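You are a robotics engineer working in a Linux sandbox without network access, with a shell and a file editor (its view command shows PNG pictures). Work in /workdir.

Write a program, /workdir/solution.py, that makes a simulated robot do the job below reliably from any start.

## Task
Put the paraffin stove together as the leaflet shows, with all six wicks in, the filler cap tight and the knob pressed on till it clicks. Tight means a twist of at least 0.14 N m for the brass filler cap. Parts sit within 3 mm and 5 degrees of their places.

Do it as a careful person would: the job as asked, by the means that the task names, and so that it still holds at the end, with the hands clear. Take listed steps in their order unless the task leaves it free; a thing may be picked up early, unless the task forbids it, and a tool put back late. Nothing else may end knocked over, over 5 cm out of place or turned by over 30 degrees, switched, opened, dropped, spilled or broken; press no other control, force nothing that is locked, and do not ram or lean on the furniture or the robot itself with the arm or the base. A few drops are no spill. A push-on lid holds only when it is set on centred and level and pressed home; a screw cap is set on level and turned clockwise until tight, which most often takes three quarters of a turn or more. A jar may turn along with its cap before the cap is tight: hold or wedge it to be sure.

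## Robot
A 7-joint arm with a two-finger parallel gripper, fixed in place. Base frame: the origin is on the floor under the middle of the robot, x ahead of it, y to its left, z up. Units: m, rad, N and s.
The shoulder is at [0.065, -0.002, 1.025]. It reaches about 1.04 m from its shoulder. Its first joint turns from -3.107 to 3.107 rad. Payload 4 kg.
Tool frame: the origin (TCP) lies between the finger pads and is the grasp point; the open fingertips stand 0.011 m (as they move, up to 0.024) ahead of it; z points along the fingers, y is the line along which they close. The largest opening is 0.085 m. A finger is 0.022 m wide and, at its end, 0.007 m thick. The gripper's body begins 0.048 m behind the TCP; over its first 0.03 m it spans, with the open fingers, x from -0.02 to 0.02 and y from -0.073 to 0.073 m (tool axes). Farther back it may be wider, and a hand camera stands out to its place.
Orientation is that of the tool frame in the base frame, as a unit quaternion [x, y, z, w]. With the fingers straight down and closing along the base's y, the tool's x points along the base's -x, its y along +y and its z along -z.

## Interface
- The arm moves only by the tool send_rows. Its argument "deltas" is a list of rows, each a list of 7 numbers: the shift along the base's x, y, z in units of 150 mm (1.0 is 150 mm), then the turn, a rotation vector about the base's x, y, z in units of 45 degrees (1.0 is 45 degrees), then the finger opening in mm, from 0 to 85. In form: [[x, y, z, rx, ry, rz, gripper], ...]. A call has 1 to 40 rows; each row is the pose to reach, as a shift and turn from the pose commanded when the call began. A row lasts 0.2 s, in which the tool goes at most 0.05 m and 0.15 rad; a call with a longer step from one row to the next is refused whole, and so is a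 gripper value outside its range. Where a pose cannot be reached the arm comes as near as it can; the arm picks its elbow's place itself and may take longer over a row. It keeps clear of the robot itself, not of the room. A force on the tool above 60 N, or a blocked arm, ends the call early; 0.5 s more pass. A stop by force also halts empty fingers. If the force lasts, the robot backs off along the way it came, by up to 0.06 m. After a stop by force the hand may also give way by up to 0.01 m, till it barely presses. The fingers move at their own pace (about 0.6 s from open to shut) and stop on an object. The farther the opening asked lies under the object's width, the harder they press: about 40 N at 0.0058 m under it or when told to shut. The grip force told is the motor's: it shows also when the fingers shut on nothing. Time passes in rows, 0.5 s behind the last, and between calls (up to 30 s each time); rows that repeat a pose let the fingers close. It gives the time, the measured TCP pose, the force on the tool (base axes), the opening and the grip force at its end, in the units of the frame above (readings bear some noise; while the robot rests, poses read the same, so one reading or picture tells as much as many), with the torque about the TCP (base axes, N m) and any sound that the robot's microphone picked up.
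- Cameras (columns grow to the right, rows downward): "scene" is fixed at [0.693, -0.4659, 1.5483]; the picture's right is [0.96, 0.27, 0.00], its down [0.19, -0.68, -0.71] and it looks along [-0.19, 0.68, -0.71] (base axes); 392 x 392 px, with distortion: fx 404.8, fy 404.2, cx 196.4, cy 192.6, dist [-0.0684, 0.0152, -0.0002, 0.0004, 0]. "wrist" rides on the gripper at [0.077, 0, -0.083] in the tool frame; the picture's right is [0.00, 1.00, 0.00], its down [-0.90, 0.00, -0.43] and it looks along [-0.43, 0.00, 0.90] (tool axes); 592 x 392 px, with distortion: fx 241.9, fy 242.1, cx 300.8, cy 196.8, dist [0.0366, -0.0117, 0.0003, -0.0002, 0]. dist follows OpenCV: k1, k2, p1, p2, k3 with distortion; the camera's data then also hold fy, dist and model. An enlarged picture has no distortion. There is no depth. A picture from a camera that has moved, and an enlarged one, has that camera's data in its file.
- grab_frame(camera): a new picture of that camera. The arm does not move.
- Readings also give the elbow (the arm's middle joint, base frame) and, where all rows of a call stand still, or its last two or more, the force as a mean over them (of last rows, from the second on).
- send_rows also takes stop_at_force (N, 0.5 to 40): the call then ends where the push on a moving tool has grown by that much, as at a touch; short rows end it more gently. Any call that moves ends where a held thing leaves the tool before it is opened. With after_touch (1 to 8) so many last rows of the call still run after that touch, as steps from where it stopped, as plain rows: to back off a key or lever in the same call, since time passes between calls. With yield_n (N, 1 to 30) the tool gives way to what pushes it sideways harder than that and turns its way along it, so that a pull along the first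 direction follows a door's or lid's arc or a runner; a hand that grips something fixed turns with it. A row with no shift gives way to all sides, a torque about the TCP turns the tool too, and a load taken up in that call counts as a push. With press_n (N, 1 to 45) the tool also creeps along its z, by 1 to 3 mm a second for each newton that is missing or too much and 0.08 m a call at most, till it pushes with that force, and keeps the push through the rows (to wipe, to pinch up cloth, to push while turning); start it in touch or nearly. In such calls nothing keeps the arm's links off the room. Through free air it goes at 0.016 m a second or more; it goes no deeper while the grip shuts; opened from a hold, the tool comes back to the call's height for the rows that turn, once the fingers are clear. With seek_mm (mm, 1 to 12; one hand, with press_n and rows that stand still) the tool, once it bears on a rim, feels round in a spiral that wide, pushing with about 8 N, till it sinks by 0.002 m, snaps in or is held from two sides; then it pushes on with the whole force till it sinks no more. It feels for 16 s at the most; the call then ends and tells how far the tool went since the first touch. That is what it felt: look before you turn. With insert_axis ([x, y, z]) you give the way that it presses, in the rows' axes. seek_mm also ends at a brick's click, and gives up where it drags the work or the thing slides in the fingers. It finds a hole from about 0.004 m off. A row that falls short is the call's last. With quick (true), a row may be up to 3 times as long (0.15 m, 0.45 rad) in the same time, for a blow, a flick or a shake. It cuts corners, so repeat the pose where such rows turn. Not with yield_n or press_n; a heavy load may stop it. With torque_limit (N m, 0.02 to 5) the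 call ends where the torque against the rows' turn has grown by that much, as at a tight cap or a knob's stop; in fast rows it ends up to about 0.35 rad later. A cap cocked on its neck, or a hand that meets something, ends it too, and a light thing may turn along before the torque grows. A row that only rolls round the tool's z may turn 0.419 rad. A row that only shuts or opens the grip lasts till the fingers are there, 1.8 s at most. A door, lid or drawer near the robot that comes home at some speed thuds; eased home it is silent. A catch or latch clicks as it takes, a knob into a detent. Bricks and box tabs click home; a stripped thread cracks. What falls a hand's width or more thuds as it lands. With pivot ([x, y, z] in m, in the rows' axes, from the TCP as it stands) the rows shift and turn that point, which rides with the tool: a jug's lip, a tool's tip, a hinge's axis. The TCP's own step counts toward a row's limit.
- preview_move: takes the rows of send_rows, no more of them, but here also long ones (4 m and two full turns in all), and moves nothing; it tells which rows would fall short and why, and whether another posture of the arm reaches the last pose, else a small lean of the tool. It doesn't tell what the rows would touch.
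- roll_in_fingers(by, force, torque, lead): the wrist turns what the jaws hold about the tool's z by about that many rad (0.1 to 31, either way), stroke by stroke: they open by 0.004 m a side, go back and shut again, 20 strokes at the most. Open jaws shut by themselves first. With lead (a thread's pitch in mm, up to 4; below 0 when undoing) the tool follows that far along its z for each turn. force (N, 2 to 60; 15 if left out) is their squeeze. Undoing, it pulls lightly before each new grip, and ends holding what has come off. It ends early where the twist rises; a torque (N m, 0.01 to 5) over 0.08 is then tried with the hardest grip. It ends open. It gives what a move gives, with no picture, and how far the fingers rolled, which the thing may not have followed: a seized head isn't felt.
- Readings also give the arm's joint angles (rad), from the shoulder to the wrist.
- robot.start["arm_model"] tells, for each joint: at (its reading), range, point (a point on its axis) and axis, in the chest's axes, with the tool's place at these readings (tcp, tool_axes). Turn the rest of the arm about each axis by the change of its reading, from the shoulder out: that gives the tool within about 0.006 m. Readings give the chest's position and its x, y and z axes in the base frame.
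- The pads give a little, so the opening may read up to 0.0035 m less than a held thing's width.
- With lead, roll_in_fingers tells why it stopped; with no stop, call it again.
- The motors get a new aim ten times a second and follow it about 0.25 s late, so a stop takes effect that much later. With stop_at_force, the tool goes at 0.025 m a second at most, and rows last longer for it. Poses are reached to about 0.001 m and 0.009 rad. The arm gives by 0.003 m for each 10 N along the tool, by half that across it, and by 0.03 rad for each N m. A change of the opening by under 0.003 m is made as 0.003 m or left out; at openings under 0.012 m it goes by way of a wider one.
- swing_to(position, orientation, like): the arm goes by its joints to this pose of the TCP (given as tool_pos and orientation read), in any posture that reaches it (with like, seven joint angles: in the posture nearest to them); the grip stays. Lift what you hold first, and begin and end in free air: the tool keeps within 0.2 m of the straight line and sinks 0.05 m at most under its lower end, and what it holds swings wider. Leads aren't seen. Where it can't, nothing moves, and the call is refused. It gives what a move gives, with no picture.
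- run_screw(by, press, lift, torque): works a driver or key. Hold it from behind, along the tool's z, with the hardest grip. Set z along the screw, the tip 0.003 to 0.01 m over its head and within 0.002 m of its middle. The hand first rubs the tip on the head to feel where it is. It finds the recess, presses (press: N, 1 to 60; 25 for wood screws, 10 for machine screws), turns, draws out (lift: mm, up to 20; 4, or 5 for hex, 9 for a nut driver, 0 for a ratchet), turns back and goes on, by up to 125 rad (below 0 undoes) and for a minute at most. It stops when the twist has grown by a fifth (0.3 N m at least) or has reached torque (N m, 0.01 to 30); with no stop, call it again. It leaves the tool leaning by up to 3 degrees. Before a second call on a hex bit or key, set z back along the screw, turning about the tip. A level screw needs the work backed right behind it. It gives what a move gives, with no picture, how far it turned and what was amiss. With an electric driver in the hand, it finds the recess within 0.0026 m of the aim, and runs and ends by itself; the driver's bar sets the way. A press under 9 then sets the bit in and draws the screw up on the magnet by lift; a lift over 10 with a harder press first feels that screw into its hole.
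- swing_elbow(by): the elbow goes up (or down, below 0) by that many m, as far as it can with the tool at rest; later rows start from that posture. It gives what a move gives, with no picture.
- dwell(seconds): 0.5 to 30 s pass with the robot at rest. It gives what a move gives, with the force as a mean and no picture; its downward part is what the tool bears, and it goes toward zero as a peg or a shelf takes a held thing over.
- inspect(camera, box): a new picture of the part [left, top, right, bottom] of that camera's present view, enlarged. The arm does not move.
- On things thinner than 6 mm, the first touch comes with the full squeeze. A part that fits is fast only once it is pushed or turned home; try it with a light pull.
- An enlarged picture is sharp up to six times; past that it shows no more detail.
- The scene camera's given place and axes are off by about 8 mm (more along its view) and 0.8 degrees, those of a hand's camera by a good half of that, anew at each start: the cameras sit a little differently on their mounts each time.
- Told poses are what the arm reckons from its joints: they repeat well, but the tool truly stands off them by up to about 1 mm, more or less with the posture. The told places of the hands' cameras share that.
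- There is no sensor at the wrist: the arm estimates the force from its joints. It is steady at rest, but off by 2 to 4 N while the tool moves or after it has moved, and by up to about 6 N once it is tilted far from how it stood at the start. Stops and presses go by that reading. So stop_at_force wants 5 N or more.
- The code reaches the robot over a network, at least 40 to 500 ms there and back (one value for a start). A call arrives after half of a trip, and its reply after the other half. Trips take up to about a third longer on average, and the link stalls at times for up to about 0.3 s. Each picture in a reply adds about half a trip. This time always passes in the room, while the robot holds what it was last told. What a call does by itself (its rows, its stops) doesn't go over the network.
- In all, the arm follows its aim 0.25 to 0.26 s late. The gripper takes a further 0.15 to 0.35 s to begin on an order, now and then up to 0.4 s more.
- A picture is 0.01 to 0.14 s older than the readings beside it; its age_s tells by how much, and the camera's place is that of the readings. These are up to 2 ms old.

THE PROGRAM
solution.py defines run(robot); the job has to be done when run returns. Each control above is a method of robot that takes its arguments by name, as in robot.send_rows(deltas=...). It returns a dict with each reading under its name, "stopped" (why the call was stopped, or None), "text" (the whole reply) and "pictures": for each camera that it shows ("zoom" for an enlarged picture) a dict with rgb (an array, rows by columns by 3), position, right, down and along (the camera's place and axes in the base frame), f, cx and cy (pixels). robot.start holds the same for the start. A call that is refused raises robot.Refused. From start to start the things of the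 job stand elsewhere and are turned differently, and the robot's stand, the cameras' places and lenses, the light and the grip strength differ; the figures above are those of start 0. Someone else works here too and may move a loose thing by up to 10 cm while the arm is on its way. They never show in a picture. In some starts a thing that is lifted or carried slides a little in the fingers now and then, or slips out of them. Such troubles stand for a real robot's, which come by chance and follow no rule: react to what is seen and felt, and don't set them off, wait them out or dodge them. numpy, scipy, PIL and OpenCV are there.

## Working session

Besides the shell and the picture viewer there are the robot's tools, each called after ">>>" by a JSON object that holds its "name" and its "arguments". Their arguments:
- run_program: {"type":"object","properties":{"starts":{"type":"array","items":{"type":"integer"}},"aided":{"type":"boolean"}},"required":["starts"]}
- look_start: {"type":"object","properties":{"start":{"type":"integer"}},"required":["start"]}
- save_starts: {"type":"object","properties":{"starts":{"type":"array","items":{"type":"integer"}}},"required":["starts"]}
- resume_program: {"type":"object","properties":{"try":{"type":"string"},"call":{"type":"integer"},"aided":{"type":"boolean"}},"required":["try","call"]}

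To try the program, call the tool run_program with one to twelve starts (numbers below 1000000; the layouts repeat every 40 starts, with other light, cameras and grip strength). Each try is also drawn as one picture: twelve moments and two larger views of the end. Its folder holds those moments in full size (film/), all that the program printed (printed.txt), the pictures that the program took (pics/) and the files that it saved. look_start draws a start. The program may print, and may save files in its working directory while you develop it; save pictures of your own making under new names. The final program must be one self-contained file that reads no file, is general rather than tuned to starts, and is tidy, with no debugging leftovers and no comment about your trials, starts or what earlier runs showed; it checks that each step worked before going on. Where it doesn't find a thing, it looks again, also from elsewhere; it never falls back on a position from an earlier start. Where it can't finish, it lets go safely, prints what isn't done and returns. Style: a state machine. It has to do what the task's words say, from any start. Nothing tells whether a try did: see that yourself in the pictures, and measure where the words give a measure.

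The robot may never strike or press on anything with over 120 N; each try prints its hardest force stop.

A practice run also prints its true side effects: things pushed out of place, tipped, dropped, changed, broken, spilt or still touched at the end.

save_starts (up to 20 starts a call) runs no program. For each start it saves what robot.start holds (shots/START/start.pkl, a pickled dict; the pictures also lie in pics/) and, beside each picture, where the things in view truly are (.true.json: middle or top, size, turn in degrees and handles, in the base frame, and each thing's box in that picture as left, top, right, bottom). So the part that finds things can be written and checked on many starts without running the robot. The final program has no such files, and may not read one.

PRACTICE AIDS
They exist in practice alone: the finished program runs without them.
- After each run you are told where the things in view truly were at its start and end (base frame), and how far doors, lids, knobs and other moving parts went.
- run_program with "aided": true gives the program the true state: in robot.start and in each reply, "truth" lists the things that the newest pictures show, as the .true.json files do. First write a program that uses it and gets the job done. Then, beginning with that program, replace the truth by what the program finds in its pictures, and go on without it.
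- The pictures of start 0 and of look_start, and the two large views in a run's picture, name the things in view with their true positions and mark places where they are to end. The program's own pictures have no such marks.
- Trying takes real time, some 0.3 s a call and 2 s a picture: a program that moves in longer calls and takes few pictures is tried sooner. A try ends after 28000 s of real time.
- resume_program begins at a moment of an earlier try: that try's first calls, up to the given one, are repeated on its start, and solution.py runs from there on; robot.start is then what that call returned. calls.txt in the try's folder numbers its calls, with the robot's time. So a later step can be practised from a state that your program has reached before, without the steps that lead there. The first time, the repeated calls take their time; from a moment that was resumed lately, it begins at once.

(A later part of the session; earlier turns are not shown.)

```bash
cd /workdir; cat src/g_eyes.py
```

```text
# ---------------------------------------------------------------- looking for things

SURE, CLEAR, LIKELY, STILL_THERE = 0.5, 0.4, 0.3, 0.2   # scores at which a match counts, by how wide the search was


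def search_step(kind):
    return float(np.clip(kind.shape.extent / 14, 2.5 * MM, 6 * MM))


def stances_of(kind, leaning):
    """The ways in which a thing rests on a bare table, or those in which it leans on something."""
    angle = 2 * search_step(kind) / kind.shape.extent
    tilts = np.multiply(kind.tilts, DEG)
    if leaning:
        tilts = [tilt for tilt in np.arange(angle, max(tilts.max(), 88 * DEG), angle)
                 if abs(tilts - tilt).min() > angle / 2]
    spins = np.arange(0, kind.symmetry, 8 * DEG) if kind.symmetry and not leaning else [0]
    return [turned(resting(kind.shape, direction * tilt), UP * turn, np.zeros(3))
            for tilt in tilts for direction in circle(int(2 * np.pi * np.sin(tilt) / angle) + 1) for turn in spins]


def levelled(kind, pose):
    """The pose at the tilt at which a thing rests on level ground, if there is such a tilt near its own."""
    for tilt in np.multiply(kind.tilts, DEG):
        if abs(tilt - tilt_of(pose)) < 15 * DEG:
            side = compass(bearing(axis(pose)) + np.pi / 2)
            return turned(pose, side * (tilt - tilt_of(pose)), apply(pose, kind.shape.middle))
    return None


def gleams(views, shape, pose):
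    """Whether the top of a standing thing is much brighter than the table round it."""
    rings = circle(16) * shape.extent * 0.3 + 2 * shape.middle, circle(16) * shape.extent * 1.2
    top, table = (np.concatenate([view.tones(view.shown(apply(pose, ring))) for view in views]) for ring in rings)
    return min(len(top), len(table)) > 0 and np.median(top) > 1.45 * np.median(table)


def notches(views, shape, pose):
    """How plainly a lying knob or cap shows the row of dark notches that runs round it near its closed end."""
    shares = [0]
    for view in views:
        out = circle(240)
        out = out[out @ unit(apply(inverse(pose), origin(view.camera))) > 0.6] * shape.rods[0, 8]
        rows = np.array([view.tones(apply(pose, out + UP * z * MM)) for z in np.arange(6, 14.1, 0.5)])
        shares += list((rows[-7:] < 0.6 * np.median(rows, 0)).mean(1)) if len(out) else []
    return max(shares)


def fullness(views, rack):
    """How plainly the holes of a rack at this pose hold wicks and legs."""
    return np.mean([max(best_match(views, kind.shape, [hole], grid(2 * MM, MM)).score for kind in (WICK, LEG))
                    for hole in rack_holes(rack)])


def by_its_holes(views, ring, blockers=NO_RODS):
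    """A match of the top ring at the turn that its three small holes tell."""
    spins = [ring.pose @ spin(angle) for angle in np.arange(0, RING.symmetry, DEG)]
    rough = best_match(views, RING.shape, spins, grid(MM, MM), MM, blockers)
    return clearest([ring, fit(views, RING.shape, rough.pose, (1, 1, 0.2, 0, 0, 1), blockers=blockers)])


def turn_matters(kind, pose):
    return bool(kind.symmetry) or np.sin(tilt_of(pose)) > 0.1


class Eyes:
    """Keeps the room up to date with the cameras."""

    def __init__(self, arm, room):
        self.arm, self.room = arm, room

    def cruise_over(self, tool):
        """Takes the empty hand to above a pose, keeping over things even if they have been shifted."""
        arm, room = self.arm, self.room
        columns = np.vstack([columns_over(room.rods()) + (0, 0, 0.07, 0), columns_over(room.clutter) + (0, 0, 0.01, 0)])
        arm.travel(route(arm.tool, tool, hand_balls(arm.opening), columns, room.table, 0.04))

    def look_at(self, point, distance, turn=0.0, slant=16 * DEG):
        tool = viewpoint(point, distance, azimuth_of(point) + turn, self.arm, self.room, slant)
        self.cruise_over(tool)
        if norm(origin(tool) - origin(self.arm.tool)) > 5 * MM:
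            self.arm.move(tool, step=0.02)

    def cells_round(self, centre, radius):
        """The squares of the table within reach and within this radius."""
        cells = grid(radius, CELL) + at_height(centre, self.room.table)
        return [cell for cell in cells
                if flat_distance(cell, centre) < radius + CELL / 2 and flat_distance(cell, SHOULDER) < 1.05]

    def sight_fingers(self):
        """Finds the open fingers in a picture, so that the camera's mount is known well close to the hand too."""
        arm, strips = self.arm, strips_shape()
        arm.set_opening(0.085)
        view = arm.photo()
        view.tool = None    # the fingers do not hide their own strips
        shifts, found = np.array(list(product(np.arange(-14, 14.1) * MM, repeat=3))), NO_MATCH
        for roll in (0, -DEG, DEG):
            pose = turned(arm.tool, axis(view.camera) * roll, origin(view.camera))
            inside, outside = (apply(pose, strips.edges[:, 0:3] + strips.edges[:, 6:9] * out) for out in (-MM, MM))
            contrast = sum(np.maximum(view.tones(a + shifts) - view.tones(b + shifts), 0)
                           for a, b in zip(inside, outside))
            found = clearest([found, fit([view], strips, moved(pose, shifts[contrast.argmax()]), (2, 2, 2, 1, 1, 1))])
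        if found.score > 0.57:
            _, points, planes, weights = sight(view, strips, found.pose, 0.5 * MM, NO_RODS)
            arm.mount.anchor = points, planes, 2 * weights

    # ---- the tank

    def green_places(self, view):
        """Where a picture shows large green things, the largest first."""
        green = COLOURS["green"](*cv2.split(view.smooth)).astype(np.uint8)
        green = cv2.morphologyEx(green, cv2.MORPH_CLOSE, np.ones((7, 7)))
        _, _, stats, centres = cv2.connectedComponentsWithStats(green)
        order = [k for k in np.argsort(-stats[:, cv2.CC_STAT_AREA]) if k and stats[k, cv2.CC_STAT_AREA] > 150]
        places = view.on_plane(centres[order], self.room.table + 0.06)
        return [place for place in places if 0.25 < flat_distance(place, SHOULDER) < 0.95][:3]

    def spot_tank(self):
        """Looks for the bare tank, at any height near the table's, among the green things in the wrist's view."""
        view = self.arm.photo()
        stances = [frame(UP * lift, UP * turn) for lift in (-0.025, 0, 0.025) for turn in turns_by(12 * DEG)]
        cells = [at_height(place, self.room.table) for place in self.green_places(view)]
        for rough in scan([view], TANK.shape, stances, cells, 3 * MM, 2):
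            close = self.arm.photo(apply(rough.pose, TANK.shape.skin), 0.02)
            found = self.apparent_tank(close, rough.pose, (0, 120, 240))
            if found.score > 0.45:
                return found.pose
        return None

    def apparent_tank(self, view, pose, turns=(0,)):
        """The pose at which the tank appears in one picture, whatever the error of the camera's mount."""
        poses = [moved(pose, UP * lift * MM) @ spin((turn + trim) * DEG)
                 for lift in (-12, -6, 0, 6, 12) for turn in turns for trim in (-4, 0, 4)]
        rough = best_match([view], TANK.shape, poses, grid(0.021, 1.5 * MM), 1.5 * MM)
        return fit([view], TANK.shape, rough.pose, (5, 5, 8, 1, 1, 3), reaches=(2, 1.5, 1, 0.6))

    def calibrate(self):
        """Sees the tank from several sides, and so learns the camera's mount and the table's height."""
        room, views, apparent = self.room, [], []
        self.sight_fingers()
        for turn, distance, slant in ((0, 0.3, 48), (75, 0.26, 40), (0, 0.2, 0), (-75, 0.26, 40)):
            self.look_at(apply(room.tank.pose, UP * DECK * MM), distance, turn * DEG, slant * DEG)
            views.append(self.arm.photo(room.tank.skin, 0.012))
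            apparent.append(self.apparent_tank(views[-1], room.tank.pose).pose)
        level = frame(origin(apparent[0]), UP * yaw(apparent[0]))
        found = fit(views, TANK.shape, level, (20, 20, 20, 0.05, 0.05, 3), apparent=apparent)
        if min(match([view], TANK.shape, found.pose).score for view in views) < 0.5:
            self.arm.mount.offset, self.arm.mount.anchor = np.eye(4), None
            return False
        room.tank.pose, room.table = found.pose, found.pose[2, 3]
        self.balance_colours(views)
        return True

    def balance_colours(self, views):
        """Learns the camera's colour cast from the grey table round the tank."""
        tank = self.room.tank
        ring = origin(tank.pose) + circle(60) * 0.135
        self.arm.mount.balance(np.median(np.vstack([view.colours(view.shown(ring, tank.rods)) for view in views]), 0))

    def stove_near(self, pose, views, reach):
        """The best match of the tank, with all that sits on it, near a pose."""
        room = self.room
        blockers = room.rods(without=[room.tank, *room.seated()])
        found = settle(views, room.stove(), pose, reach, 6 * DEG, blockers)
        if room.seated(RING):
            return found
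        seated = [place_rods(found.pose @ inverse(room.tank.pose), part.rods) for part in room.seated()]
        bare = fit(views, TANK.shape, found.pose, (0.7, 0.7, 0.2, 0, 0, 0.5), blockers=np.vstack([blockers, *seated]),
                   reaches=(0.8, 0.5))
        return found._replace(pose=bare.pose)

    def measure_stove(self, spot=None):
        """Finds the tank again from where the hand is, with a closer look at a spot. Tells whether it is in view."""
        arm, room = self.arm, self.room
        views = [arm.photo(room.tank.skin, 0.01)] + ([] if spot is None else [arm.photo([spot], 0.04)])
        found = self.stove_near(room.tank.pose, views, 8 * MM)
        if found.score < LIKELY:
            view = arm.photo()
            stances = [spin(yaw(room.tank.pose) + turn * DEG) for turn in range(-42, 43, 6)]
            cells, blockers = self.cells_round(room.tank.middle, CELL), room.rods(without=[room.tank, *room.seated()])
            rough = scan([view], room.stove(), stances, cells, 3 * MM, 4, blockers=blockers)
            other = best_of(self.stove_near(candidate.pose, [view], 5 * MM) for candidate in rough)
            if norm(origin(other.pose) - origin(found.pose)) > 6 * MM:
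                other = self.stove_near(other.pose, [arm.photo(apply(other.pose, TANK.shape.skin), 0.01)], 5 * MM)
                found = other if other.score > found.score else found
        if found.score > 0.16:
            room.relocate(room.tank, frame(at_height(origin(found.pose), room.table), UP * yaw(found.pose)))
        return found.score > 0.16

    def find_stove(self):
        """Takes the empty hand over the stove and measures it, from other sides too if need be."""
        for turn, distance, slant in ((0, 0.3, 24), (60, 0.36, 32), (-60, 0.36, 32)):
            self.look_at(apply(self.room.tank.pose, UP * DECK * MM), distance, turn * DEG, slant * DEG)
            if self.measure_stove():
                return
        raise Trouble("the tank is not to be seen")

    # ---- the loose parts

    def find_standing(self, thing, views, cells, among_clutter=False):
        """The pose of a thing that stands upright on the table in one of these cells, or None."""
        kind, room = thing.kind, self.room
        stances = [spin(turn) for turn in np.arange(0, kind.symmetry or 1e-6, 10 * DEG)]
        turn, step = (6 * DEG, 5 * MM) if kind.symmetry else (0, 2.5 * MM)
        rough = [other.pose for other in scan(views, kind.shape, stances, cells, step, 20)
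                 if room.stands_apart(thing, other.pose, 6 * MM)
                 and (not among_clutter or room.is_cluttered(origin(other.pose)))]
        found = [settle(views, kind.shape, pose, 8 * MM, turn) for pose in rough[:8]]
        if kind is RACK:
            found = [rack._replace(score=np.sqrt(max(2.2 * rack.score * fullness(views, rack.pose), 0)))
                     for rack in found]
        if kind is INNER:   # the leaflet shows a dark sleeve; a bright one of the same size is not the stove's
            found = [other for other in found if not gleams(views, kind.shape, other.pose)]
        best = clearest(other for other in found if room.stands_apart(thing, other.pose))
        if kind is RING and best.score > LIKELY:
            best = by_its_holes(views, best)
        return moved(best.pose, UP * (room.table - best.pose[2, 3])) if best.score > CLEAR else None

    def check_rack(self, views, cells):
        """Searches for the rack once more. If it turns out to be elsewhere, what it seemed to hold is forgotten."""
        room, rack = self.room, self.room.rack
        pose = self.find_standing(rack, views, cells)
        if pose is not None and RACK.shape.apart(pose, rack.pose) > 0.012:
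            rack.pose = pose
            for part in room.parts:
                if part.base is rack:
                    part.pose = part.base = None

    def read_rack(self, turn):
        """Sees which holes of the rack hold legs and which wicks."""
        room, rack = self.room, self.room.rack
        across = wrap(yaw(rack.pose) + np.pi / 2 - azimuth_of(rack.middle), np.pi)
        self.look_at(apply(rack.pose, UP * 0.04), 0.3, across + turn)
        views = [self.arm.photo(np.vstack([rack.skin, rack.skin + UP * 0.13]), 0.005)]
        room.relocate(rack, settle(views, RACK.shape, rack.pose, 8 * MM, 4 * DEG).pose)
        for kind in (LEG, WICK):
            found = [settle(views, kind.shape, hole, 3 * MM, blockers=room.rods()) for hole in room.empty_holes()]
            wanted = [part for part in room.loose(kind) if part.pose is None]
            for part, best in zip(wanted, sorted(found, key=lambda other: -other.score)):
                if best.score > 0.18:
                    part.pose, part.base = best.pose, rack

    def follow_rack(self):
        """Measures the rack again, and takes along what stands in it. Tells whether it has been moved."""
        room, rack = self.room, self.room.rack
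        self.look_at(rack.middle, 0.36)
        views, before = [self.arm.photo([rack.middle], 0.22)], rack.pose
        stances = [spin(yaw(before) + turn * DEG) for turn in range(-40, 41, 8)]
        rough = scan(views, RACK.shape, stances, self.cells_round(rack.middle, CELL), 5 * MM, 3)
        found = clearest(settle(views, RACK.shape, other.pose, 8 * MM, 6 * DEG) for other in rough)
        if found.score > LIKELY and RACK.shape.apart(found.pose, before) > 6 * MM:
            room.relocate(rack, found.pose)
        return rack.pose is not before

    def table_places(self, offsets):
        """Places on the table, given by how far they lie to the left of the tank and beyond it; and the way beyond."""
        tank = origin(self.room.tank.pose)
        beyond = yaw(self.room.tank.pose) + np.pi / 2
        beyond = beyond if abs(wrap(beyond - azimuth_of(tank))) < 40 * DEG else azimuth_of(tank)
        return [tank + compass(beyond + np.pi / 2) * left + compass(beyond) * ahead for left, ahead in offsets], beyond

    def overview(self, shift=(0, 0)):
        """Wide and close pictures of the table on both sides of the tank, and the cells that the close ones show."""
        arm, room = self.arm, self.room
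        places, beyond = self.table_places(np.add([(0.33, 0.1), (0.1, 0.02), (-0.18, 0.07), (-0.4, 0.02)], shift))
        wide, close = [], []
        for place in places:
            self.look_at(place, 0.44, beyond - azimuth_of(place))
            wide.append(arm.photo())
            close += [arm.photo([place + compass(beyond) * depth], 0.17) for depth in (-0.12, 0.08)]
        return wide, close, [cell for cell in self.cells_round(room.tank.middle, 0.7)
                             if any(view.holds(view.project(cell), -40) for view in close)]

    def survey(self, round_number):
        """Looks over the table for all that is missing; each round from other places."""
        room = self.room
        wide, close, cells = self.overview(((0, 0), (0.1, -0.08), (-0.1, 0.06))[round_number % 3])
        unread = any(part.pose is None for part in room.loose(WICK) + room.loose(LEG))
        if unread and room.rack.pose is not None:
            self.check_rack(close, cells)
        for thing in sorted([*room.loose(), room.rack], key=lambda other: -other.shape.extent):
            if thing.pose is None and thing.kind not in (WICK, LEG):
                thing.pose = self.find_standing(thing, close, cells)
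        if unread and room.rack.pose is not None:
            self.read_rack((0, 40, -40)[round_number % 3] * DEG)
        room.map_clutter(wide)

    def look_round(self, place, margin, spread):
        """Pictures of a place from above and from two sides."""
        views = []
        for turn, slant in ((spread, 40), (0, 12), (-spread, 40)):
            self.look_at(place, 0.3, turn * DEG, slant * DEG)
            views.append(self.arm.photo([place], margin))
        return views

    def refine(self, part, views, poses, place, reach):
        """Matches of a part that lies about as in one of these poses, or in a nest within reach of a place."""
        kind, shape, step, blockers = part.kind, part.shape, search_step(part.kind), self.room.rods()
        found = []
        for nest in self.room.nests_for(kind):
            if flat_distance(origin(nest), place) < reach:
                upright = settle(views, shape, nest, 2 * MM, 2 * DEG * bool(kind.symmetry), blockers)
                leaning = hunt(views, shape, nest, (1.5, 1.5, 0, 9, 9, 0), nest, blockers).pose
                found += [upright._replace(size=1.1 * upright.size),
                          fit(views, shape, leaning, (1, 1, 0.2, 2, 2, 0), blockers=blockers)]
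        for pose in poses:
            askew = polish(views, shape, pose, step, np.arange(0, kind.symmetry or 1e-6, 4 * DEG), blockers)
            level = levelled(kind, askew.pose)
            loose = [askew._replace(size=0.9 * askew.size)]
            if level is not None:
                level = moved(level, UP * self.room.ground().lifts(shape.underside(level, 3 * MM))[0])
                loose.append(settle(views, shape, level, 2 * step, 4 * DEG * turn_matters(kind, level), blockers))
            found += [other for other in loose if self.room.has_space_for(part, other.pose)]
        return found

    def locate(self, part, views, place, examined):
        """Poses near a place in which a part may lie, whatever it lies on; the clearest first."""
        shape, step, ground, found = part.shape, search_step(part.kind), self.room.ground(), []
        for leaning in (False, True):
            rough = scan(views, shape, stances_of(part.kind, leaning), self.cells_round(place, CELL), step, 10, ground)
            found += self.refine(part, views, [other.pose for other in rough], place, 0 if leaning else 0.18)
            distinct = []
            for other in sorted(found, key=lambda other: -other.merit):
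                taken = examined + [apply(better.pose, shape.middle) for better in distinct]
                if other.score > STILL_THERE and all(norm(apply(other.pose, shape.middle) - at) > 0.02 for at in taken):
                    distinct.append(other)
            if any(other.score > part.kind.sure for other in distinct):
                break
        return [other.pose for other in sorted(distinct, key=lambda other: -other.score)]

    def confirm(self, part, pose):
        """The best match, in close pictures, of a part that seems to lie at a pose or the other way round."""
        shape, place = part.shape, apply(pose, part.shape.middle)
        views = self.look_round(place, 1.1 * shape.extent + 0.015, 55)
        flips = [shape.flipped(pose) @ frame(UP * shift * shape.extent / 6) for shift in (-1, 0, 1)]
        found = [best_of(self.refine(part, views, [start], place, 0.02))
                 for start in [pose] + flips * (not part.kind.reversible)]
        best = clearest(found)
        if part.kind in (KNOB, CAP) and best.score > LIKELY and np.sin(tilt_of(best.pose)) > 0.7:
            ways = best.pose, shape.flipped(best.pose)
            return best._replace(pose=max(ways, key=lambda way: notches(views, shape, way)))
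        if part.kind is RING and best.score > LIKELY:
            return by_its_holes(views, best, self.room.rods())
        return best

    def find_among_clutter(self, part):
        """Whether a part stands among what was taken for clutter. If so, the clutter is mapped anew."""
        wide, close, cells = self.overview()
        pose = self.find_standing(part, close, cells, among_clutter=True)
        found = NO_MATCH if pose is None else self.confirm(part, pose)
        if found.score > SURE:
            part.pose = found.pose
            self.room.map_clutter(wide)
        return found.score > SURE

    def search(self, part, phantoms):
        """Looks for a part where it was last seen, then all over the table. Tells whether it has been found.

        Phantoms are places where it seemed to be but was not. Till there is one, a fair match near its last place
        is worth a try, unless it lies among the clutter.
        """
        room, sure, examined, best, near = self.room, part.kind.sure, [], NO_MATCH, []
        places, _ = self.table_places(product((-0.42, -0.21, 0, 0.21, 0.42), (-0.1, 0.11)))
        if part.last_seen is not None:
            near = [at_height(part.last_seen, room.table)] * 2
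            places.sort(key=lambda place: norm(place - near[0]))
        for number, place in enumerate(near + places):
            if best.score > sure:
                break
            if number == len(near):
                if best.score > CLEAR and not phantoms and not room.is_cluttered(apply(best.pose, part.shape.middle)):
                    break
                if part.kind not in (WICK, LEG) and self.find_among_clutter(part):
                    return True
            if 0.25 < flat_distance(place, SHOULDER) < 0.95:
                place = place + UP * (0.06 if flat_distance(place, room.tank.middle) < 0.12 else 0.02)
                views = self.look_round(place, 0.14, 30 if number == 1 else 75)
                for pose in self.locate(part, views, place, examined)[:3]:
                    if best.score < sure:
                        examined.append(apply(pose, part.shape.middle))
                        found = self.confirm(part, pose)
                        if found.score > sure or all(norm(examined[-1] - at) > 0.04 for at in phantoms):
                            best = clearest([best, found])
        part.pose = best.pose if best.score > CLEAR else None
        return part.pose is not None

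    def measure_loose(self, part):
        """Measures a loose part near its last place. Tells whether it is there, as far as the hand's shade lets."""
        views = [self.arm.photo(part.skin, 0.012)]
        turn = 4 * DEG * turn_matters(part.kind, part.pose)
        found = settle(views, part.shape, part.pose, 8 * MM, turn, self.room.rods(without=[part]))
        if found.score > STILL_THERE:
            part.pose = found.pose
        return found.score > STILL_THERE or views[0].rgb.mean() < 18

    def measure_held(self, part, gripped):
        """The pose in the tool's frame of a part that was gripped so, and whether it has slid in the fingers since."""
        arm, shape = self.arm, part.shape
        pose = arm.tool @ gripped
        pads = arm.tool @ frame(UP * (fingertip(arm.width) - GRIP_DEPTH), (0, -pitch_of(arm.tool), 0))
        views = [arm.photo(apply(pose, shape.skin), 0.014)]
        steady, rocked = (fit(views, shape, start, (0.7, 0.4, 0.2, 1.5, 2, 1.5), pads)
                          for start in (pose, hunt(views, shape, pose, (0, 0, 0, 4, 3, 6), pads).pose))
        farthest = 4.5 * MM if max(steady.score, rocked.score) > 0.55 else np.inf
        steady = rocked if rocked.outdoes(steady) else steady

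        def best_slide(angles, spans):
            starts = [turned(moved(pose, -UP * drop * MM), pads[:3, 1] * angle * DEG, origin(pads))
                      for angle, drop in product(angles, (0, 12, 28))]
            found = [hunt(views, shape, start, spans, pads) for start in starts]
            found = [other for other in found if other.score > STILL_THERE
                     and norm(apply(other.pose @ inverse(pose), origin(pads)) - origin(pads)) < farthest
                     and between_pads(apply(inverse(arm.tool) @ other.pose, shape.surface(3 * MM)), arm.width).any()]
            return best_of(fit(views, shape, other.pose, (0.8, 0.6, 2, 1.5, 3, 1.5), pads)
                           for other in sorted(found, key=lambda other: -other.merit)[:3])

        sunk, swung = best_slide([0], (1, 0, 8, 0.5, 0.5, 1)), best_slide(range(-28, 29, 14), (2.5, 0, 8, 9, 8, 6))
        slid = sunk if sunk.beats(steady) and not swung.outdoes(sunk) else swung
        return inverse(arm.tool) @ (slid if slid.beats(steady) else steady).pose, slid.beats(steady)

    def measure_seated(self, part, play_up=0.2):
        """The best match of a part that should lie on its seat, but may have got caught over it."""
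        views, blockers = [self.arm.photo(part.skin, 0.01)], self.room.rods(without=[part])
        shape, turn = part.shape, 2 * bool(part.kind.symmetry)
        rough = match(views, shape, part.pose, grid(4 * MM, MM), MM, blockers)
        home = fit(views, shape, rough.pose, (1, 1, play_up, 1, 1, turn), blockers=blockers)
        rough = hunt(views, shape, moved(part.pose, UP * 6 * MM), (4, 4, 7, 7, 7, 2 * turn), part.pose, blockers)
        caught = fit(views, shape, rough.pose, (1, 1, 1, 1, 1, turn), blockers=blockers)
        return caught if caught.beats(home) and home.score < SURE else home
```

```bash
cd /workdir; ls runs/042_start248; cat runs/042_start248/printed.txt | cut -c1-260 | head -150; cat seq.py
```

```text
calls.txt
film
film.png
log.pkl
pics
printed.txt
solution.py
>> find_tank knob t=0 cpu=0 call=0
>> survey knob t=36 cpu=8 call=17
>> choose_part knob t=84 cpu=119 call=35
>> approach knob t=84 cpu=119 call=35
      grip cost 0.94 (15, 0, 0, 1) rel 9 pitch 15 roll 0 crowd 0.3 open 14 (653.4 58.4 0.0) tilt 0.0 dir 0 yaw 0.0
      measure_loose v [20] score 0.71 (652.8 58.3 0.0) tilt 0.0 dir 0 yaw 0.0 
      measure_loose v [21] score 0.73 (652.6 58.3 0.0) tilt 0.0 dir 0 yaw 0.0 
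>> take_hold knob t=97 cpu=121 call=39
>> carry knob t=102 cpu=121 call=42
      setting cost 0.09 seat rel -12 pitch 15 roll -0 (507.4 413.1 89.4) tilt 0.0 dir -107 yaw 16.8
      measure_held v [22] 0.69/21 0.67/20 0.67/22  change [ 0.1 -0.  -0. ] 0.2deg w 27.7 
>> line_up knob t=113 cpu=122 call=45
      measure_held v [23] 0.69/19 0.71/20 0.69/19  change [-0.4 -0.1  0. ] 1.0deg w 27.2 
      measure_stove v [24, 25] scores 0.66 (425.7 432.0 0.0) tilt 0.0 dir 0 yaw -43.1 | T-e [-0.5 -1.3  0.2] tilt 0 yaw -43.0
      measure_held v [26] 0.69/19 0.72/21 0.70/20  change [-0.3 -0.1  0. ] 0.2deg w 27.2 
      measure_stove v [27, 28] scores 0.65 (425.6 432.2 0.0) tilt 0.0 dir 0 yaw -43.2 | T-e [-0.3 -1.5  0.2] tilt 0 yaw -43.0
>> lower knob t=116 cpu=124 call=52
>> let_go knob t=119 cpu=124 call=53
      measure_seated v [29] 0.71/26 0.73/26 score 0.71 off [0.5 0.4 0. ] tilt 0.1 yaw -0.0 
>> press_knob knob t=122 cpu=124 call=56
   !! stopped in row 4: TOUCH | None | F [1.9 0.9 0.5] w 0.0 tcp [508.3 413.7 870.4] q [ 0.9  0.9  0.3  1.1 -0.2  1.2 -0.6] []
   !!  | snap | F [ 0.1 -2.5 35.2] w 0.0 tcp [507.6 413.4 868.8] q [ 0.9  0.9  0.3  1.1 -0.2  1.2 -0.6] []
>> choose_part filler cap t=137 cpu=124 call=67
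>> approach filler cap t=137 cpu=124 call=67
      grip cost 0.28 (0, 0, 0, 0) rel -10 pitch 0 roll 0 crowd 0.0 open 14 (577.2 88.1 0.0) tilt 0.0 dir 0 yaw 0.0
      measure_loose v [30] score 0.76 (577.0 87.9 -0.0) tilt 0.0 dir 0 yaw 0.0 | T-e [-1.5  0.1 -0.3] tilt 0 yaw -98.0
      measure_loose v [31] score 0.81 (576.2 88.3 0.0) tilt 0.0 dir 0 yaw 0.0 | T-e [-0.7 -0.3 -0.3] tilt 0 yaw -98.0
>> take_hold filler cap t=144 cpu=126 call=71
>> carry filler cap t=149 cpu=126 call=74
      setting cost 0.02 seat rel -4 pitch 0 roll -0 (368.1 371.0 92.0) tilt 0.0 dir -120 yaw 46.8
      measure_held v [32] 0.63/18 0.66/20 0.62/18  change [-0.1  0.1 -0. ] 0.3deg w 31.6 | T-e [-1.  -0.6 -0. ] tilt 0 yaw -75.0
>> line_up filler cap t=158 cpu=127 call=78
      measure_held v [33] 0.65/19 0.67/19 0.67/19  change [-0.3  0.  -0. ] 1.6deg w 31.6 | T-e [-0.5 -0.6 -0.3] tilt 0 yaw -52.0
      measure_stove v [34, 35] scores 0.81 (425.0 432.1 0.0) tilt 0.0 dir 0 yaw -43.3 | T-e [-0.8 -1.4  0.2] tilt 0 yaw -43.0
      measure_held v [36] 0.65/19 0.69/21 0.70/20  change [-0.   0.1  0. ] 0.2deg w 31.6 | T-e [-0.1 -0.9 -0.3] tilt 1 yaw -52.0
      measure_stove v [37, 38] scores 0.76 (425.1 432.0 0.0) tilt 0.0 dir 0 yaw -43.3 | T-e [-0.8 -1.3  0.2] tilt 0 yaw -43.0
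      measure_held v [39] 0.62/18 0.69/23 0.63/18  change [ 0.1 -0.2  0. ] 6.7deg w 31.6 | T-e [-0.7 -0.7  0.5] tilt 0 yaw -52.0
      measure_stove v [40, 41] scores 0.73 (425.2 432.2 0.0) tilt 0.0 dir 0 yaw -43.3 | T-e [-0.9 -1.4  0.2] tilt 0 yaw -43.0
      measure_held v [42] 0.67/19 0.71/21 0.72/21  change [-0.   0.1  0. ] 0.2deg w 31.6 | T-e [-0.7 -0.4  0.4] tilt 3 yaw -52.0
      measure_stove v [43, 44] scores 0.78 (425.2 432.2 0.0) tilt 0.0 dir 0 yaw -43.3 | T-e [-0.9 -1.4  0.2] tilt 0 yaw -43.0
      measure_held v [45] 0.66/19 0.71/21 0.69/20  change [ 0.1  0.3 -0. ] 0.1deg w 31.6 | T-e [-0.1 -0.6 -0.1] tilt 0 yaw -52.0
      measure_stove v [46, 47] scores 0.71 (425.2 432.2 0.0) tilt 0.0 dir 0 yaw -43.3 | T-e [-0.9 -1.5  0.2] tilt 0 yaw -43.0
>> lower filler cap t=169 cpu=133 call=97
>> let_go filler cap t=172 cpu=133 call=98
      measure_seated v [48] 0.77/34 0.78/34 score 0.77 off [-0.  0. -0.] tilt 0.3 yaw -0.0 | T-e [-0.3 -0.8  0.7] tilt 0 yaw -52.0
>> tighten_cap filler cap t=175 cpu=133 call=101
   !! the twist at the wrist rose to the torque asked for | None | F [1.7 0.7 0.4] w 46.8 tcp [366.2 370.  854.9] q [ 1.2  0.6  0.5  1.7 -0.3  0.9 -1.9] ['fingers rolled: 12.409', 'strokes: 6']
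      measure_stove v [49] scores 0.75 (429.7 426.4 0.0) tilt 0.0 dir 0 yaw -48.4 | T-e [-0.5 -1.6  0.2] tilt 0 yaw -48.0
      measure_seated v [50] 0.79/34 0.81/36 score 0.79 off [-0.1 -0.4 -3.5] tilt 0.3 yaw -0.0 | T-e [-0.5  0.1  0.2] tilt 0 yaw -56.0
>> choose_part wick t=242 cpu=134 call=109
>> approach wick t=242 cpu=134 call=109
      grip cost 0.84 (15, 0, 0, 0) rel -52 pitch 15 roll 0 crowd 0.0 open 14 (219.7 458.5 5.0) tilt 0.0 dir 0 yaw 139.7
      measure_loose v [51] score 0.76 (220.2 458.5 5.0) tilt 0.0 dir 0 yaw 139.7 | T-e [-0.4 -0.3  0.2] tilt 0 yaw -40.0
      measure_loose v [52] score 0.80 (220.1 458.6 5.0) tilt 0.0 dir 0 yaw 139.7 | T-e [-0.2 -0.4  0.2] tilt 0 yaw -40.0
>> take_hold wick t=252 cpu=137 call=113
>> carry wick t=257 cpu=137 call=116
      setting cost 0.40 seat rel -6 pitch 15 roll -0 (462.0 433.0 62.0) tilt 0.0 dir 92 yaw 161.6
      measure_held v [53] 0.55/15 0.58/15 0.55/15  change [ 0.1 -0.3  0. ] 0.5deg w 10.1 | T-e [-0.4 -1.3  0.4] tilt 1 yaw -37.0
>> line_up wick t=266 cpu=139 call=120
      measure_held v [54] 0.77/22 0.76/21 0.77/22  change [ 0.2 -0.2  0. ] 0.4deg w 10.1 | T-e [-0.9 -0.9  0.6] tilt 0 yaw -19.0
      measure_stove v [55, 56] scores 0.77 (429.6 426.6 0.0) tilt 0.0 dir 0 yaw -48.4 | T-e [-0.4 -1.9  0.2] tilt 0 yaw -48.0
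      measure_held v [57] 0.70/22 0.72/24 0.71/22  change [-0.   0.1  0. ] 0.3deg w 10.1 | T-e [-0.8 -0.8 -0.1] tilt 1 yaw -18.0
      measure_stove v [58, 59] scores 0.76 (429.5 426.6 0.0) tilt 0.0 dir 0 yaw -48.4 | T-e [-0.3 -1.9  0.2] tilt 0 yaw -48.0
>> lower wick t=270 cpu=141 call=127
>> let_go wick t=274 cpu=141 call=128
      measure_seated v [60] 0.57/8 0.55/8 score 0.57 off [-0.2  0.   0. ] tilt 0.1 yaw -0.0 | T-e [-0.9 -1.1  0.2] tilt 0 yaw -18.0
>> choose_part wick t=277 cpu=142 call=131
>> approach wick t=277 cpu=142 call=131
      grip cost 0.98 (10, 0, 0, 0) rel -11 pitch 10 roll 0 crowd 0.2 open 14 (187.6 485.7 5.0) tilt 0.0 dir 0 yaw 139.7
      measure_loose v [61] score 0.69 (188.4 485.6 5.0) tilt 0.0 dir 0 yaw 139.7 | T-e [-0.6 -0.5  0.2] tilt 0 yaw -40.0
      measure_loose v [62] score 0.81 (187.9 485.7 5.0) tilt 0.0 dir 0 yaw 139.7 | T-e [-0.1 -0.5  0.2] tilt 0 yaw -40.0
>> take_hold wick t=284 cpu=144 call=135
>> carry wick t=289 cpu=144 call=138
      setting cost 0.49 seat rel 21 pitch 10 roll 0 (439.9 457.9 62.0) tilt 0.0 dir -86 yaw 146.6
      measure_held v [63] 0.66/19 0.66/20 0.67/20  change [-0.   0.6 -0. ] 0.4deg w 9.5 | T-e [-0.5 -1.8  0.1] tilt 1 yaw -39.0
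   !!  | thud | F [-0.4  1.3 -1.3] w 23.2 tcp [343.  445.9 929.5] q [ 0.8  0.5 -0.2  1.6  0.1  0.9  0.1] []
   DROPPED on purpose at [342.7 445.8 929.8]
carry: dropped on purpose
>> recover wick t=297 cpu=146 call=143
>> search wick t=302 cpu=146 call=146
      measure_stove v [64] scores 0.79 (429.7 426.9 0.0) tilt 0.0 dir 0 yaw -48.3 | T-e [-0.5 -2.1  0.2] tilt 0 yaw -48.0
      locate v [65, 66, 67] candidates 3 cpu 195
      confirm v [68, 69, 70] LOCATE wick score 0.51 size 114 (308.5 443.3 -1.8) tilt 0.7 dir 93 yaw -0.0 | T-e [-0.2 -1.6  2. ] tilt 0 yaw -35.0
>> approach wick t=369 cpu=199 call=164
      grip cost 1.66 (0, 0, 0, 0) rel -61 pitch 0 roll 1 crowd 0.4 open 14 (308.5 443.3 -1.8) tilt 0.7 dir 93 yaw -0.0
      measure_loose v [71] score 0.37 (308.0 443.2 -1.8) tilt 0.7 dir 93 yaw -0.0 | T-e [ 0.3 -1.5  2. ] tilt 0 yaw -35.0
      measure_loose v [72] score 0.39 (307.6 442.9 -1.8) tilt 0.7 dir 93 yaw -0.0 | T-e [ 0.7 -1.2  2. ] tilt 0 yaw -35.0
>> take_hold wick t=379 cpu=201 call=168
>> carry wick t=384 cpu=201 call=171
      setting cost 0.46 seat rel 21 pitch 0 roll 0 (440.1 458.2 62.0) tilt 0.0 dir -89 yaw 71.7
      measure_held v [73] 0.60/22 0.60/21 0.62/23  change [0.4 0.6 0. ] 0.7deg w 10.1 | T-e [ 0.8 -1.2  2.1] tilt 1 yaw -35.0
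>> line_up wick t=395 cpu=203 call=175
      measure_held v [74] 0.74/26 0.74/26 0.74/26  change [0.7 0.7 0. ] 1.0deg w 10.1 | T-e [-0.3  0.1  1.9] tilt 0 yaw 36.0
      measure_stove v [75, 76] scores 0.76 (429.6 426.5 0.0) tilt 0.0 dir 0 yaw -48.4 | T-e [-0.4 -1.8  0.2] tilt 0 yaw -48.0
      measure_held v [77] 0.77/27 0.77/27 0.76/27  change [0.6 0.7 0. ] 1.1deg w 10.1 | T-e [-0.4 -0.5  2.4] tilt 1 yaw 36.0
      measure_stove v [78, 79] scores 0.74 (429.6 426.4 0.0) tilt 0.0 dir 0 yaw -48.4 | T-e [-0.4 -1.7  0.2] tilt 0 yaw -48.0
>> lower wick t=399 cpu=206 call=182
>> let_go wick t=403 cpu=206 call=183
      measure_seated v [80] 0.66/9 0.65/9 score 0.66 off [ 0.2  0.  -0. ] tilt 0.2 yaw 0.0 | T-e [-0.3 -0.5  0.2] tilt 0 yaw 33.0
>> choose_part wick t=406 cpu=206 call=186
>> approach wick t=406 cpu=206 call=186
      grip cost 0.62 (15, 0, 0, 0) rel -0 pitch 15 roll 0 crowd 0.0 open 14 (155.6 513.9 5.0) tilt 0.0 dir 0 yaw 139.7
      measure_loose v [81] score 0.74 (156.1 512.5 5.0) tilt 0.0 dir 0 yaw 139.7 | T-e [-1.2 -0.3  0.2] tilt 0 yaw -40.0
      measure_loose v [82] score 0.81 (155.6 512.5 5.0) tilt 0.0 dir 0 yaw 139.7 | T-e [-0.8 -0.4  0.2] tilt 0 yaw -40.0
>> take_hold wick t=414 cpu=209 call=190
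>> carry wick t=418 cpu=209 call=193
      setting cost 0.42 seat rel -5 pitch 15 roll -0 (451.5 401.8 62.0) tilt 0.0 dir -118 yaw 101.6
      measure_held v [83] 0.60/17 0.60/17 0.60/16  change [ 0.4  0.2 -0. ] 0.2deg w 10.1 | T-e [-0.4 -1.4 -0.3] tilt 0 yaw -56.0
>> line_up wick t=427 cpu=211 call=197
      measure_held v [84] 0.70/23 0.72/23 0.72/23  change [-0.   0.3 -0. ] 0.1deg w 10.1 | T-e [-0.9 -0.9 -0.5] tilt 0 yaw -78.0
      measure_stove v [85, 86] scores 0.71 (429.7 426.5 0.0) tilt 0.0 dir 0 yaw -48.4 | T-e [-0.4 -1.8  0.2] tilt 0 yaw -48.0
      measure_held v [87] 0.76/25 0.78/25 0.78/26  change [ 0.2  0.4 -0. ] 0.2deg w 10.1 | T-e [-1.2 -0.6  0.1] tilt 0 yaw -78.0
      measure_stove v [88, 89] scores 0.71 (429.5 426.6 0.0) tilt 0.0 dir 0 yaw -48.4 | T-e [-0.3 -1.8  0.2] tilt 0 yaw -48.0
>> lower wick t=432 cpu=214 call=204
>> let_go wick t=436 cpu=214 call=205
      measure_seated v [90] 0.74/11 0.74/13 score 0.74 off [ 0.  -0.1  0. ] tilt 0.0 yaw -0.0 | T-e [-0.5 -0.6  0.2] tilt 0 yaw -79.0
>> choose_part wick t=439 cpu=214 call=208
>> approach wick t=439 cpu=214 call=208
      grip cost 0.45 (15, 0, 0, 0) rel -4 pitch 15 roll 0 crowd 0.0 open 14 (123.7 540.2 5.0) tilt 0.0 dir 0 yaw 139.7
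      measure_loose v [91] score 0.58 (123.6 539.7 5.0) tilt 0.0 dir 0 yaw 139.7 | T-e [-0.8 -0.5  0.2] tilt 0 yaw -40.0
      measure_loose v [92] score 0.71 (123.6 539.5 5.0) tilt 0.0 dir 0 yaw 139.7 | T-e [-0.8 -0.4  0.2] tilt 0 yaw -40.0
>> take_hold wick t=447 cpu=217 call=212
>> carry wick t=452 cpu=217 call=215
      setting cost 0.38 seat rel 4 pitch 15 roll 0 (407.6 451.2 62.0) tilt 0.0 dir -178 yaw 116.6
      measure_held v [93] 0.62/20 0.62/20 0.62/20  change [-0.2  0.4 -0. ] 0.3deg w 10.1 | T-e [-0.9 -1.   0.4] tilt 0 yaw -53.0
>> line_up wick t=460 cpu=218 call=219
      measure_held v [94] 0.74/24 0.73/23 0.73/24  change [-0.   0.3 -0. ] 0.2deg w 10.1 | T-e [-0.3 -0.9  0.2] tilt 0 yaw -63.0
      measure_stove v [95, 96] scores 0.74 (429.5 426.5 0.0) tilt 0.0 dir 0 yaw -48.5 | T-e [-0.2 -1.8  0.2] tilt 0 yaw -48.0
      measure_held v [97] 0.81/25 0.80/24 0.80/26  change [ 0.5  0.4 -0. ] 0.3deg w 10.1 | T-e [-0.6 -1.4  0.2] tilt 0 yaw -64.0
      measure_stove v [98, 99] scores 0.73 (429.8 426.6 0.0) tilt 0.0 dir 0 yaw -48.4 | T-e [-0.5 -1.8  0.2] tilt 0 yaw -48.0
>> lower wick t=465 cpu=222 call=226
>> let_go wick t=469 cpu=222 call=227
      measure_seated v [100] 0.46/7 0.54/13 score 0.46 off [-1.  0.  0.] tilt 0.4 yaw -0.0 | T-e [-0.2 -1.   0.2] tilt 0 yaw -63.0
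>> choose_part wick t=472 cpu=222 call=230
>> approach wick t=472 cpu=222 call=230
      grip cost 0.62 (5, 0, 0, 0) rel -5 pitch 5 roll 0 crowd 0.0 open 14 (120.2 601.0 5.0) tilt 0.0 dir 0 yaw 139.7
      measure_loose v [101] score 0.73 (119.8 600.4 5.0) tilt 0.0 dir 0 yaw 139.7 | T-e [-0.  -1.2  0.1] tilt 0 yaw -40.0
      measure_loose v [102] score 0.79 (119.9 600.1 5.0) tilt 0.0 dir 0 yaw 139.7 | T-e [-0.1 -1.   0.2] tilt 0 yaw -40.0
>> take_hold wick t=480 cpu=224 call=234
>> carry wick t=484 cpu=224 call=237
      setting cost 0.39 seat rel -7 pitch 5 roll 0 (419.3 395.3 62.0) tilt 0.0 dir -146 yaw 101.6
   !!  | thud | F [ 0.2  0.9 -1. ] w 24.4 tcp [284.2 532.  931.5] q [ 1.   0.7 -0.3  1.3  0.2  1.1 -0.3] []
   DROPPED on purpose at [284.1 532.1 931.3]
carry: dropped on purpose
>> recover wick t=492 cpu=226 call=240
>> search wick t=497 cpu=226 call=243
      measure_stove v [103] scores 0.73 (429.8 426.4 0.0) tilt 0.0 dir 0 yaw -48.4 | T-e [-0.5 -1.7  0.2] tilt 0 yaw -48.0
      locate v [104, 105, 106] candidates 7 cpu 277
      confirm v [107, 108, 109] LOCATE wick score 0.13 size 90 (373.5 449.9 142.8) tilt 172.1 dir -28 yaw 0.3 | T-e [ 30.4   1.8 -33.8] tilt 0 yaw -63.0
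      confirm v [110, 111, 112] LOCATE wick score 0.33 size 91 (119.2 600.2 5.0) tilt 2.3 dir 38 yaw 139.7 | T-e [-29.3 -35.7   0.2] tilt 0 yaw -40.0
"""seq.py RUN_startS n n n ...: the hooks' views by number"""
import sys,numpy as np,cv2,glob
from PIL import Image
gs=sorted(glob.glob('/workdir/runs/%s/pics/*_zoom.png'%sys.argv[1]),key=lambda f:int(f.split('/')[-1].split('_')[0]))
ims=[]
for n in map(int,sys.argv[2:]):
    im=cv2.resize(np.array(Image.open(gs[n]).convert('RGB')),(480,320),interpolation=cv2.INTER_AREA); im=np.clip(255*(im/255.)**.7,0,255).astype(np.uint8); cv2.putText(im,str(n),(4,18),0,.6,(255,255,0),2); ims.append(im)
while len(ims)%3: ims.append(ims[0]*0)
Image.fromarray(np.vstack([np.hstack(ims[k:k+3]) for k in range(0,len(ims),3)])).save('/workdir/tmp/seq.png')
```

```bash
cd /workdir; sed -n 150,215p runs/042_start248/printed.txt | cut -c1-220; python seq.py 042_start248 104 105 106 107 108 109 110 111 112
```

```text
      confirm v [110, 111, 112] LOCATE wick score 0.33 size 91 (119.2 600.2 5.0) tilt 2.3 dir 38 yaw 139.7 | T-e [-29.3 -35.7   0.2] tilt 0 yaw -40.0
      confirm v [113, 114, 115] LOCATE wick score 0.36 size 127 (286.5 536.9 -0.0) tilt 0.0 dir -85 yaw 0.0 | T-e [-1.2 -0.9  0.2] tilt 0 yaw -60.0
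      locate v [116, 117, 118] candidates 7 cpu 340
      confirm v [119, 120, 121] LOCATE wick score 0.17 size 142 (375.6 371.9 110.0) tilt 90.0 dir 89 yaw -0.7 | T-e [ 31.3  51.1 -27.7] tilt 0 yaw -63.0
      confirm v [122, 123, 124] LOCATE wick score 0.13 size 122 (405.3 449.5 129.4) tilt 124.6 dir 33 yaw -15.4 | T-e [ 16.1  -4.6 -31.7] tilt 0 yaw 33.0
      confirm v [125, 126, 127] LOCATE wick score 0.25 size 89 (155.3 511.8 5.1) tilt 3.8 dir 57 yaw 139.7 | T-e [-65.4  51.8   0.2] tilt 0 yaw -40.0
      locate v [128, 129, 130] candidates 4 cpu 399
      confirm v [131, 132, 133] LOCATE wick score 0.28 size 63 (249.3 496.8 118.6) tilt 3.1 dir -113 yaw 0.0 | T-e [  36.5   40.6 -118.4] tilt 0 yaw -60.0
      confirm v [134, 135, 136] LOCATE wick score 0.12 size 111 (224.9 509.8 143.3) tilt 20.1 dir -49 yaw 1.4 | T-e [  54.3   33.2 -141.5] tilt 0 yaw -60.0
      confirm v [137, 138, 139] LOCATE wick score 0.21 size 141 (80.3 559.6 26.1) tilt 90.0 dir -41 yaw 49.3 | T-e [-9.7 23.2  5.9] tilt 0 yaw -40.0
      locate v [140, 141, 142] candidates 5 cpu 440
      confirm v [143, 144, 145] LOCATE wick score 0.12 size 136 (290.5 547.2 96.7) tilt 83.7 dir -126 yaw -39.9 | T-e [ 10.5  10.2 -72.7] tilt 0 yaw -60.0
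      confirm v [146, 147, 148] LOCATE wick score 0.18 size 115 (233.3 535.6 19.3) tilt 90.0 dir -41 yaw 49.4 | T-e [31.3 18.1  8.1] tilt 0 yaw -60.0
      confirm v [149, 150, 151] LOCATE wick score 0.23 size 128 (406.4 670.5 10.6) tilt 89.8 dir -43 yaw 47.5 | T-e [-141.1 -116.1   16.7] tilt 0 yaw -60.0
      locate v [152, 153, 154] candidates 5 cpu 480
      confirm v [155, 156, 157] LOCATE wick score 0.10 size 122 (435.4 239.9 74.9) tilt 90.0 dir 53 yaw -36.7 | T-e [ -0.4 139.3   7.1] tilt 0 yaw -79.0
      confirm v [158, 159, 160] LOCATE wick score 0.23 size 94 (216.5 433.2 13.9) tilt 86.0 dir 40 yaw -53.0 | T-e [48.  85.3 11.5] tilt 0 yaw -60.0
      confirm v [161, 162, 163] LOCATE wick score 0.15 size 112 (461.9 264.9 58.9) tilt 74.0 dir -151 yaw -44.0 | T-e [ 12.  148.4  16. ] tilt 0 yaw -79.0
      locate v [164, 165, 166] candidates 3 cpu 523
      confirm v [167, 168, 169] LOCATE wick score 0.17 size 108 (445.3 458.2 96.8) tilt 98.8 dir -137 yaw -39.0 | T-e [-18.8  10.1 -10.6] tilt 0 yaw -63.0
      confirm v [170, 171, 172] LOCATE wick score 0.22 size 142 (637.9 456.2 5.0) tilt 90.0 dir 136 yaw 46.3 | T-e [-157.3  -42.7   77. ] tilt 0 yaw -18.0
      confirm v [173, 174, 175] LOCATE wick score 0.22 size 99 (414.2 386.6 83.9) tilt 83.7 dir 53 yaw -34.3 | T-e [21.  -7.3 -4.8] tilt 0 yaw -79.0
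      locate v [176, 177, 178] candidates 4 cpu 565
      confirm v [179, 180, 181] LOCATE wick score 0.21 size 89 (123.9 540.1 5.0) tilt 0.0 dir 0 yaw 139.7 | T-e [-33.1  25.    0.1] tilt 0 yaw -40.0
      confirm v [182, 183, 184] LOCATE wick score 0.28 size 124 (162.1 790.6 26.0) tilt 85.9 dir -128 yaw -35.0 | T-e [ -54.3 -204.5    4.4] tilt 0 yaw -40.0
      confirm v [185, 186, 187] LOCATE wick score 0.07 size 136 (132.6 735.6 35.9) tilt 90.0 dir 97 yaw 7.3 | T-e [ -37.9 -197.3   -3.7] tilt 0 yaw -40.0
      locate v [188, 189, 190] candidates 4 cpu 604
      confirm v [191, 192, 193] LOCATE wick score 0.34 size 130 (160.0 824.0 27.1) tilt 85.8 dir -40 yaw 45.7 | T-e [ -89.5 -241.6    2.9] tilt 0 yaw -40.0
      confirm v [194, 195, 196] LOCATE wick score 0.22 size 119 (153.4 801.4 12.0) tilt 70.3 dir 124 yaw 20.8 | T-e [ -48.1 -257.4   11.2] tilt 0 yaw -40.0
      confirm v [197, 198, 199] LOCATE wick score 0.21 size 130 (115.6 857.6 22.1) tilt 80.3 dir -58 yaw 24.9 | T-e [ -38.4 -269.9    5.4] tilt 0 yaw -40.0
      locate v [200, 201, 202] candidates 0 cpu 648
      locate v [203, 204, 205] candidates 4 cpu 676
      confirm v [206, 207, 208] LOCATE wick score 0.13 size 143 (502.6 186.5 74.9) tilt 90.0 dir 75 yaw -15.5 | T-e [-58.6 188.4   7.2] tilt 0 yaw -79.0
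      confirm v [209, 210, 211] LOCATE wick score 0.23 size 128 (631.0 452.7 14.8) tilt 98.9 dir -42 yaw 37.3 | T-e [-189.8   -2.8   71.7] tilt 0 yaw -18.0
      confirm v [212, 213, 214] LOCATE wick score 0.22 size 132 (611.5 473.7 9.1) tilt 85.0 dir -45 yaw 39.3 | T-e [-169.2  -22.4   70.6] tilt 0 yaw -18.0
      locate v [215, 216, 217] candidates 1 cpu 709
      confirm v [218, 219, 220] LOCATE wick score 0.13 size 143 (485.3 162.7 64.3) tilt 90.0 dir -58 yaw 32.1 | T-e [-48.5 261.2  17.8] tilt 0 yaw -79.0
      locate v [221, 222, 223] candidates 4 cpu 750
      confirm v [224, 225, 226] LOCATE wick score 0.26 size 122 (814.0 105.2 9.4) tilt 92.1 dir 44 yaw -42.9 | T-e [-382.3  276.9   74. ] tilt 0 yaw -79.0
      confirm v [227, 228, 229] LOCATE wick score 0.27 size 137 (874.3 180.2 5.0) tilt 90.0 dir -45 yaw 44.8 | T-e [-442.3  240.1   77. ] tilt 0 yaw -79.0
      confirm v [230, 231, 232] LOCATE wick score 0.26 size 142 (840.0 147.5 4.9) tilt 90.0 dir -44 yaw 45.9 | T-e [-408.3  272.4   77.4] tilt 0 yaw -79.0
search: the wick is not to be seen
SKIPPING wick
>> give_up wick t=1668 cpu=759 call=583
Not done: wick, wick, inner sleeve, outer sleeve, chimney, leg, leg, leg, top ring, pan support
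>> choose_part wick t=1673 cpu=759 call=584
>> approach wick t=1673 cpu=759 call=584
      grip cost 0.51 (15, 0, 0, 0) rel 7 pitch 15 roll 0 crowd 0.0 open 14 (91.7 567.4 5.0) tilt 0.0 dir 0 yaw 139.7
      measure_loose v [233] score 0.65 (91.4 566.5 5.0) tilt 0.0 dir 0 yaw 139.7 | T-e [-0.5 -1.4  0.2] tilt 0 yaw -40.0
      measure_loose v [234] score 0.78 (91.9 566.5 5.0) tilt 0.0 dir 0 yaw 139.7 | T-e [-1.1 -1.4  0.2] tilt 0 yaw -40.0
>> take_hold wick t=1683 cpu=761 call=589
>> carry wick t=1688 cpu=761 call=592
      setting cost 0.44 seat rel 5 pitch 15 roll -0 (397.4 419.8 62.0) tilt 0.0 dir 76 yaw 101.6
      measure_held v [235] 0.55/17 0.61/18 0.56/17  change [-0.7  0.8 -0. ] 1.1deg w 9.5 | T-e [-0.4 -1.2 -0. ] tilt 1 yaw -65.0
>> line_up wick t=1697 cpu=762 call=596
      measure_held v [236] 0.67/21 0.77/24 0.73/23  change [-0.7  0.7  0. ] 1.0deg w 9.5 | T-e [-0.9 -1.  -0.1] tilt 1 yaw -78.0
      measure_stove v [237, 238] scores 0.67 (429.4 426.8 0.0) tilt 0.0 dir 0 yaw -48.4 | T-e [-0.2 -2.   0.2] tilt 0 yaw -48.0
      measure_held v [239] 0.75/24 0.80/24 0.79/24  change [-0.4  0.6 -0. ] 0.7deg w 9.5 | T-e [-1.1 -1.   0.1] tilt 0 yaw -78.0
      measure_stove v [240, 241] scores 0.69 (429.6 426.7 0.0) tilt 0.0 dir 0 yaw -48.4 | T-e [-0.3 -2.   0.2] tilt 0 yaw -48.0
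>> lower wick t=1701 cpu=765 call=603
>> let_go wick t=1705 cpu=765 call=604
      measure_seated v [242] 0.45/6 0.60/14 score 0.60 off [-0.4 -1.4 10.8] tilt 3.8 yaw 0.0 | T-e [ -0.6  -1.  -10.6] tilt 0 yaw -78.0
let_go: the wick is not seen on its seat
>> recover wick t=1708 cpu=765 call=607
>> search wick t=1714 cpu=765 call=610
      measure_stove v [243] scores 0.73 (429.9 426.5 0.0) tilt 0.0 dir 0 yaw -48.7 | T-e [-0.7 -1.8  0.2] tilt 0 yaw -48.0
```

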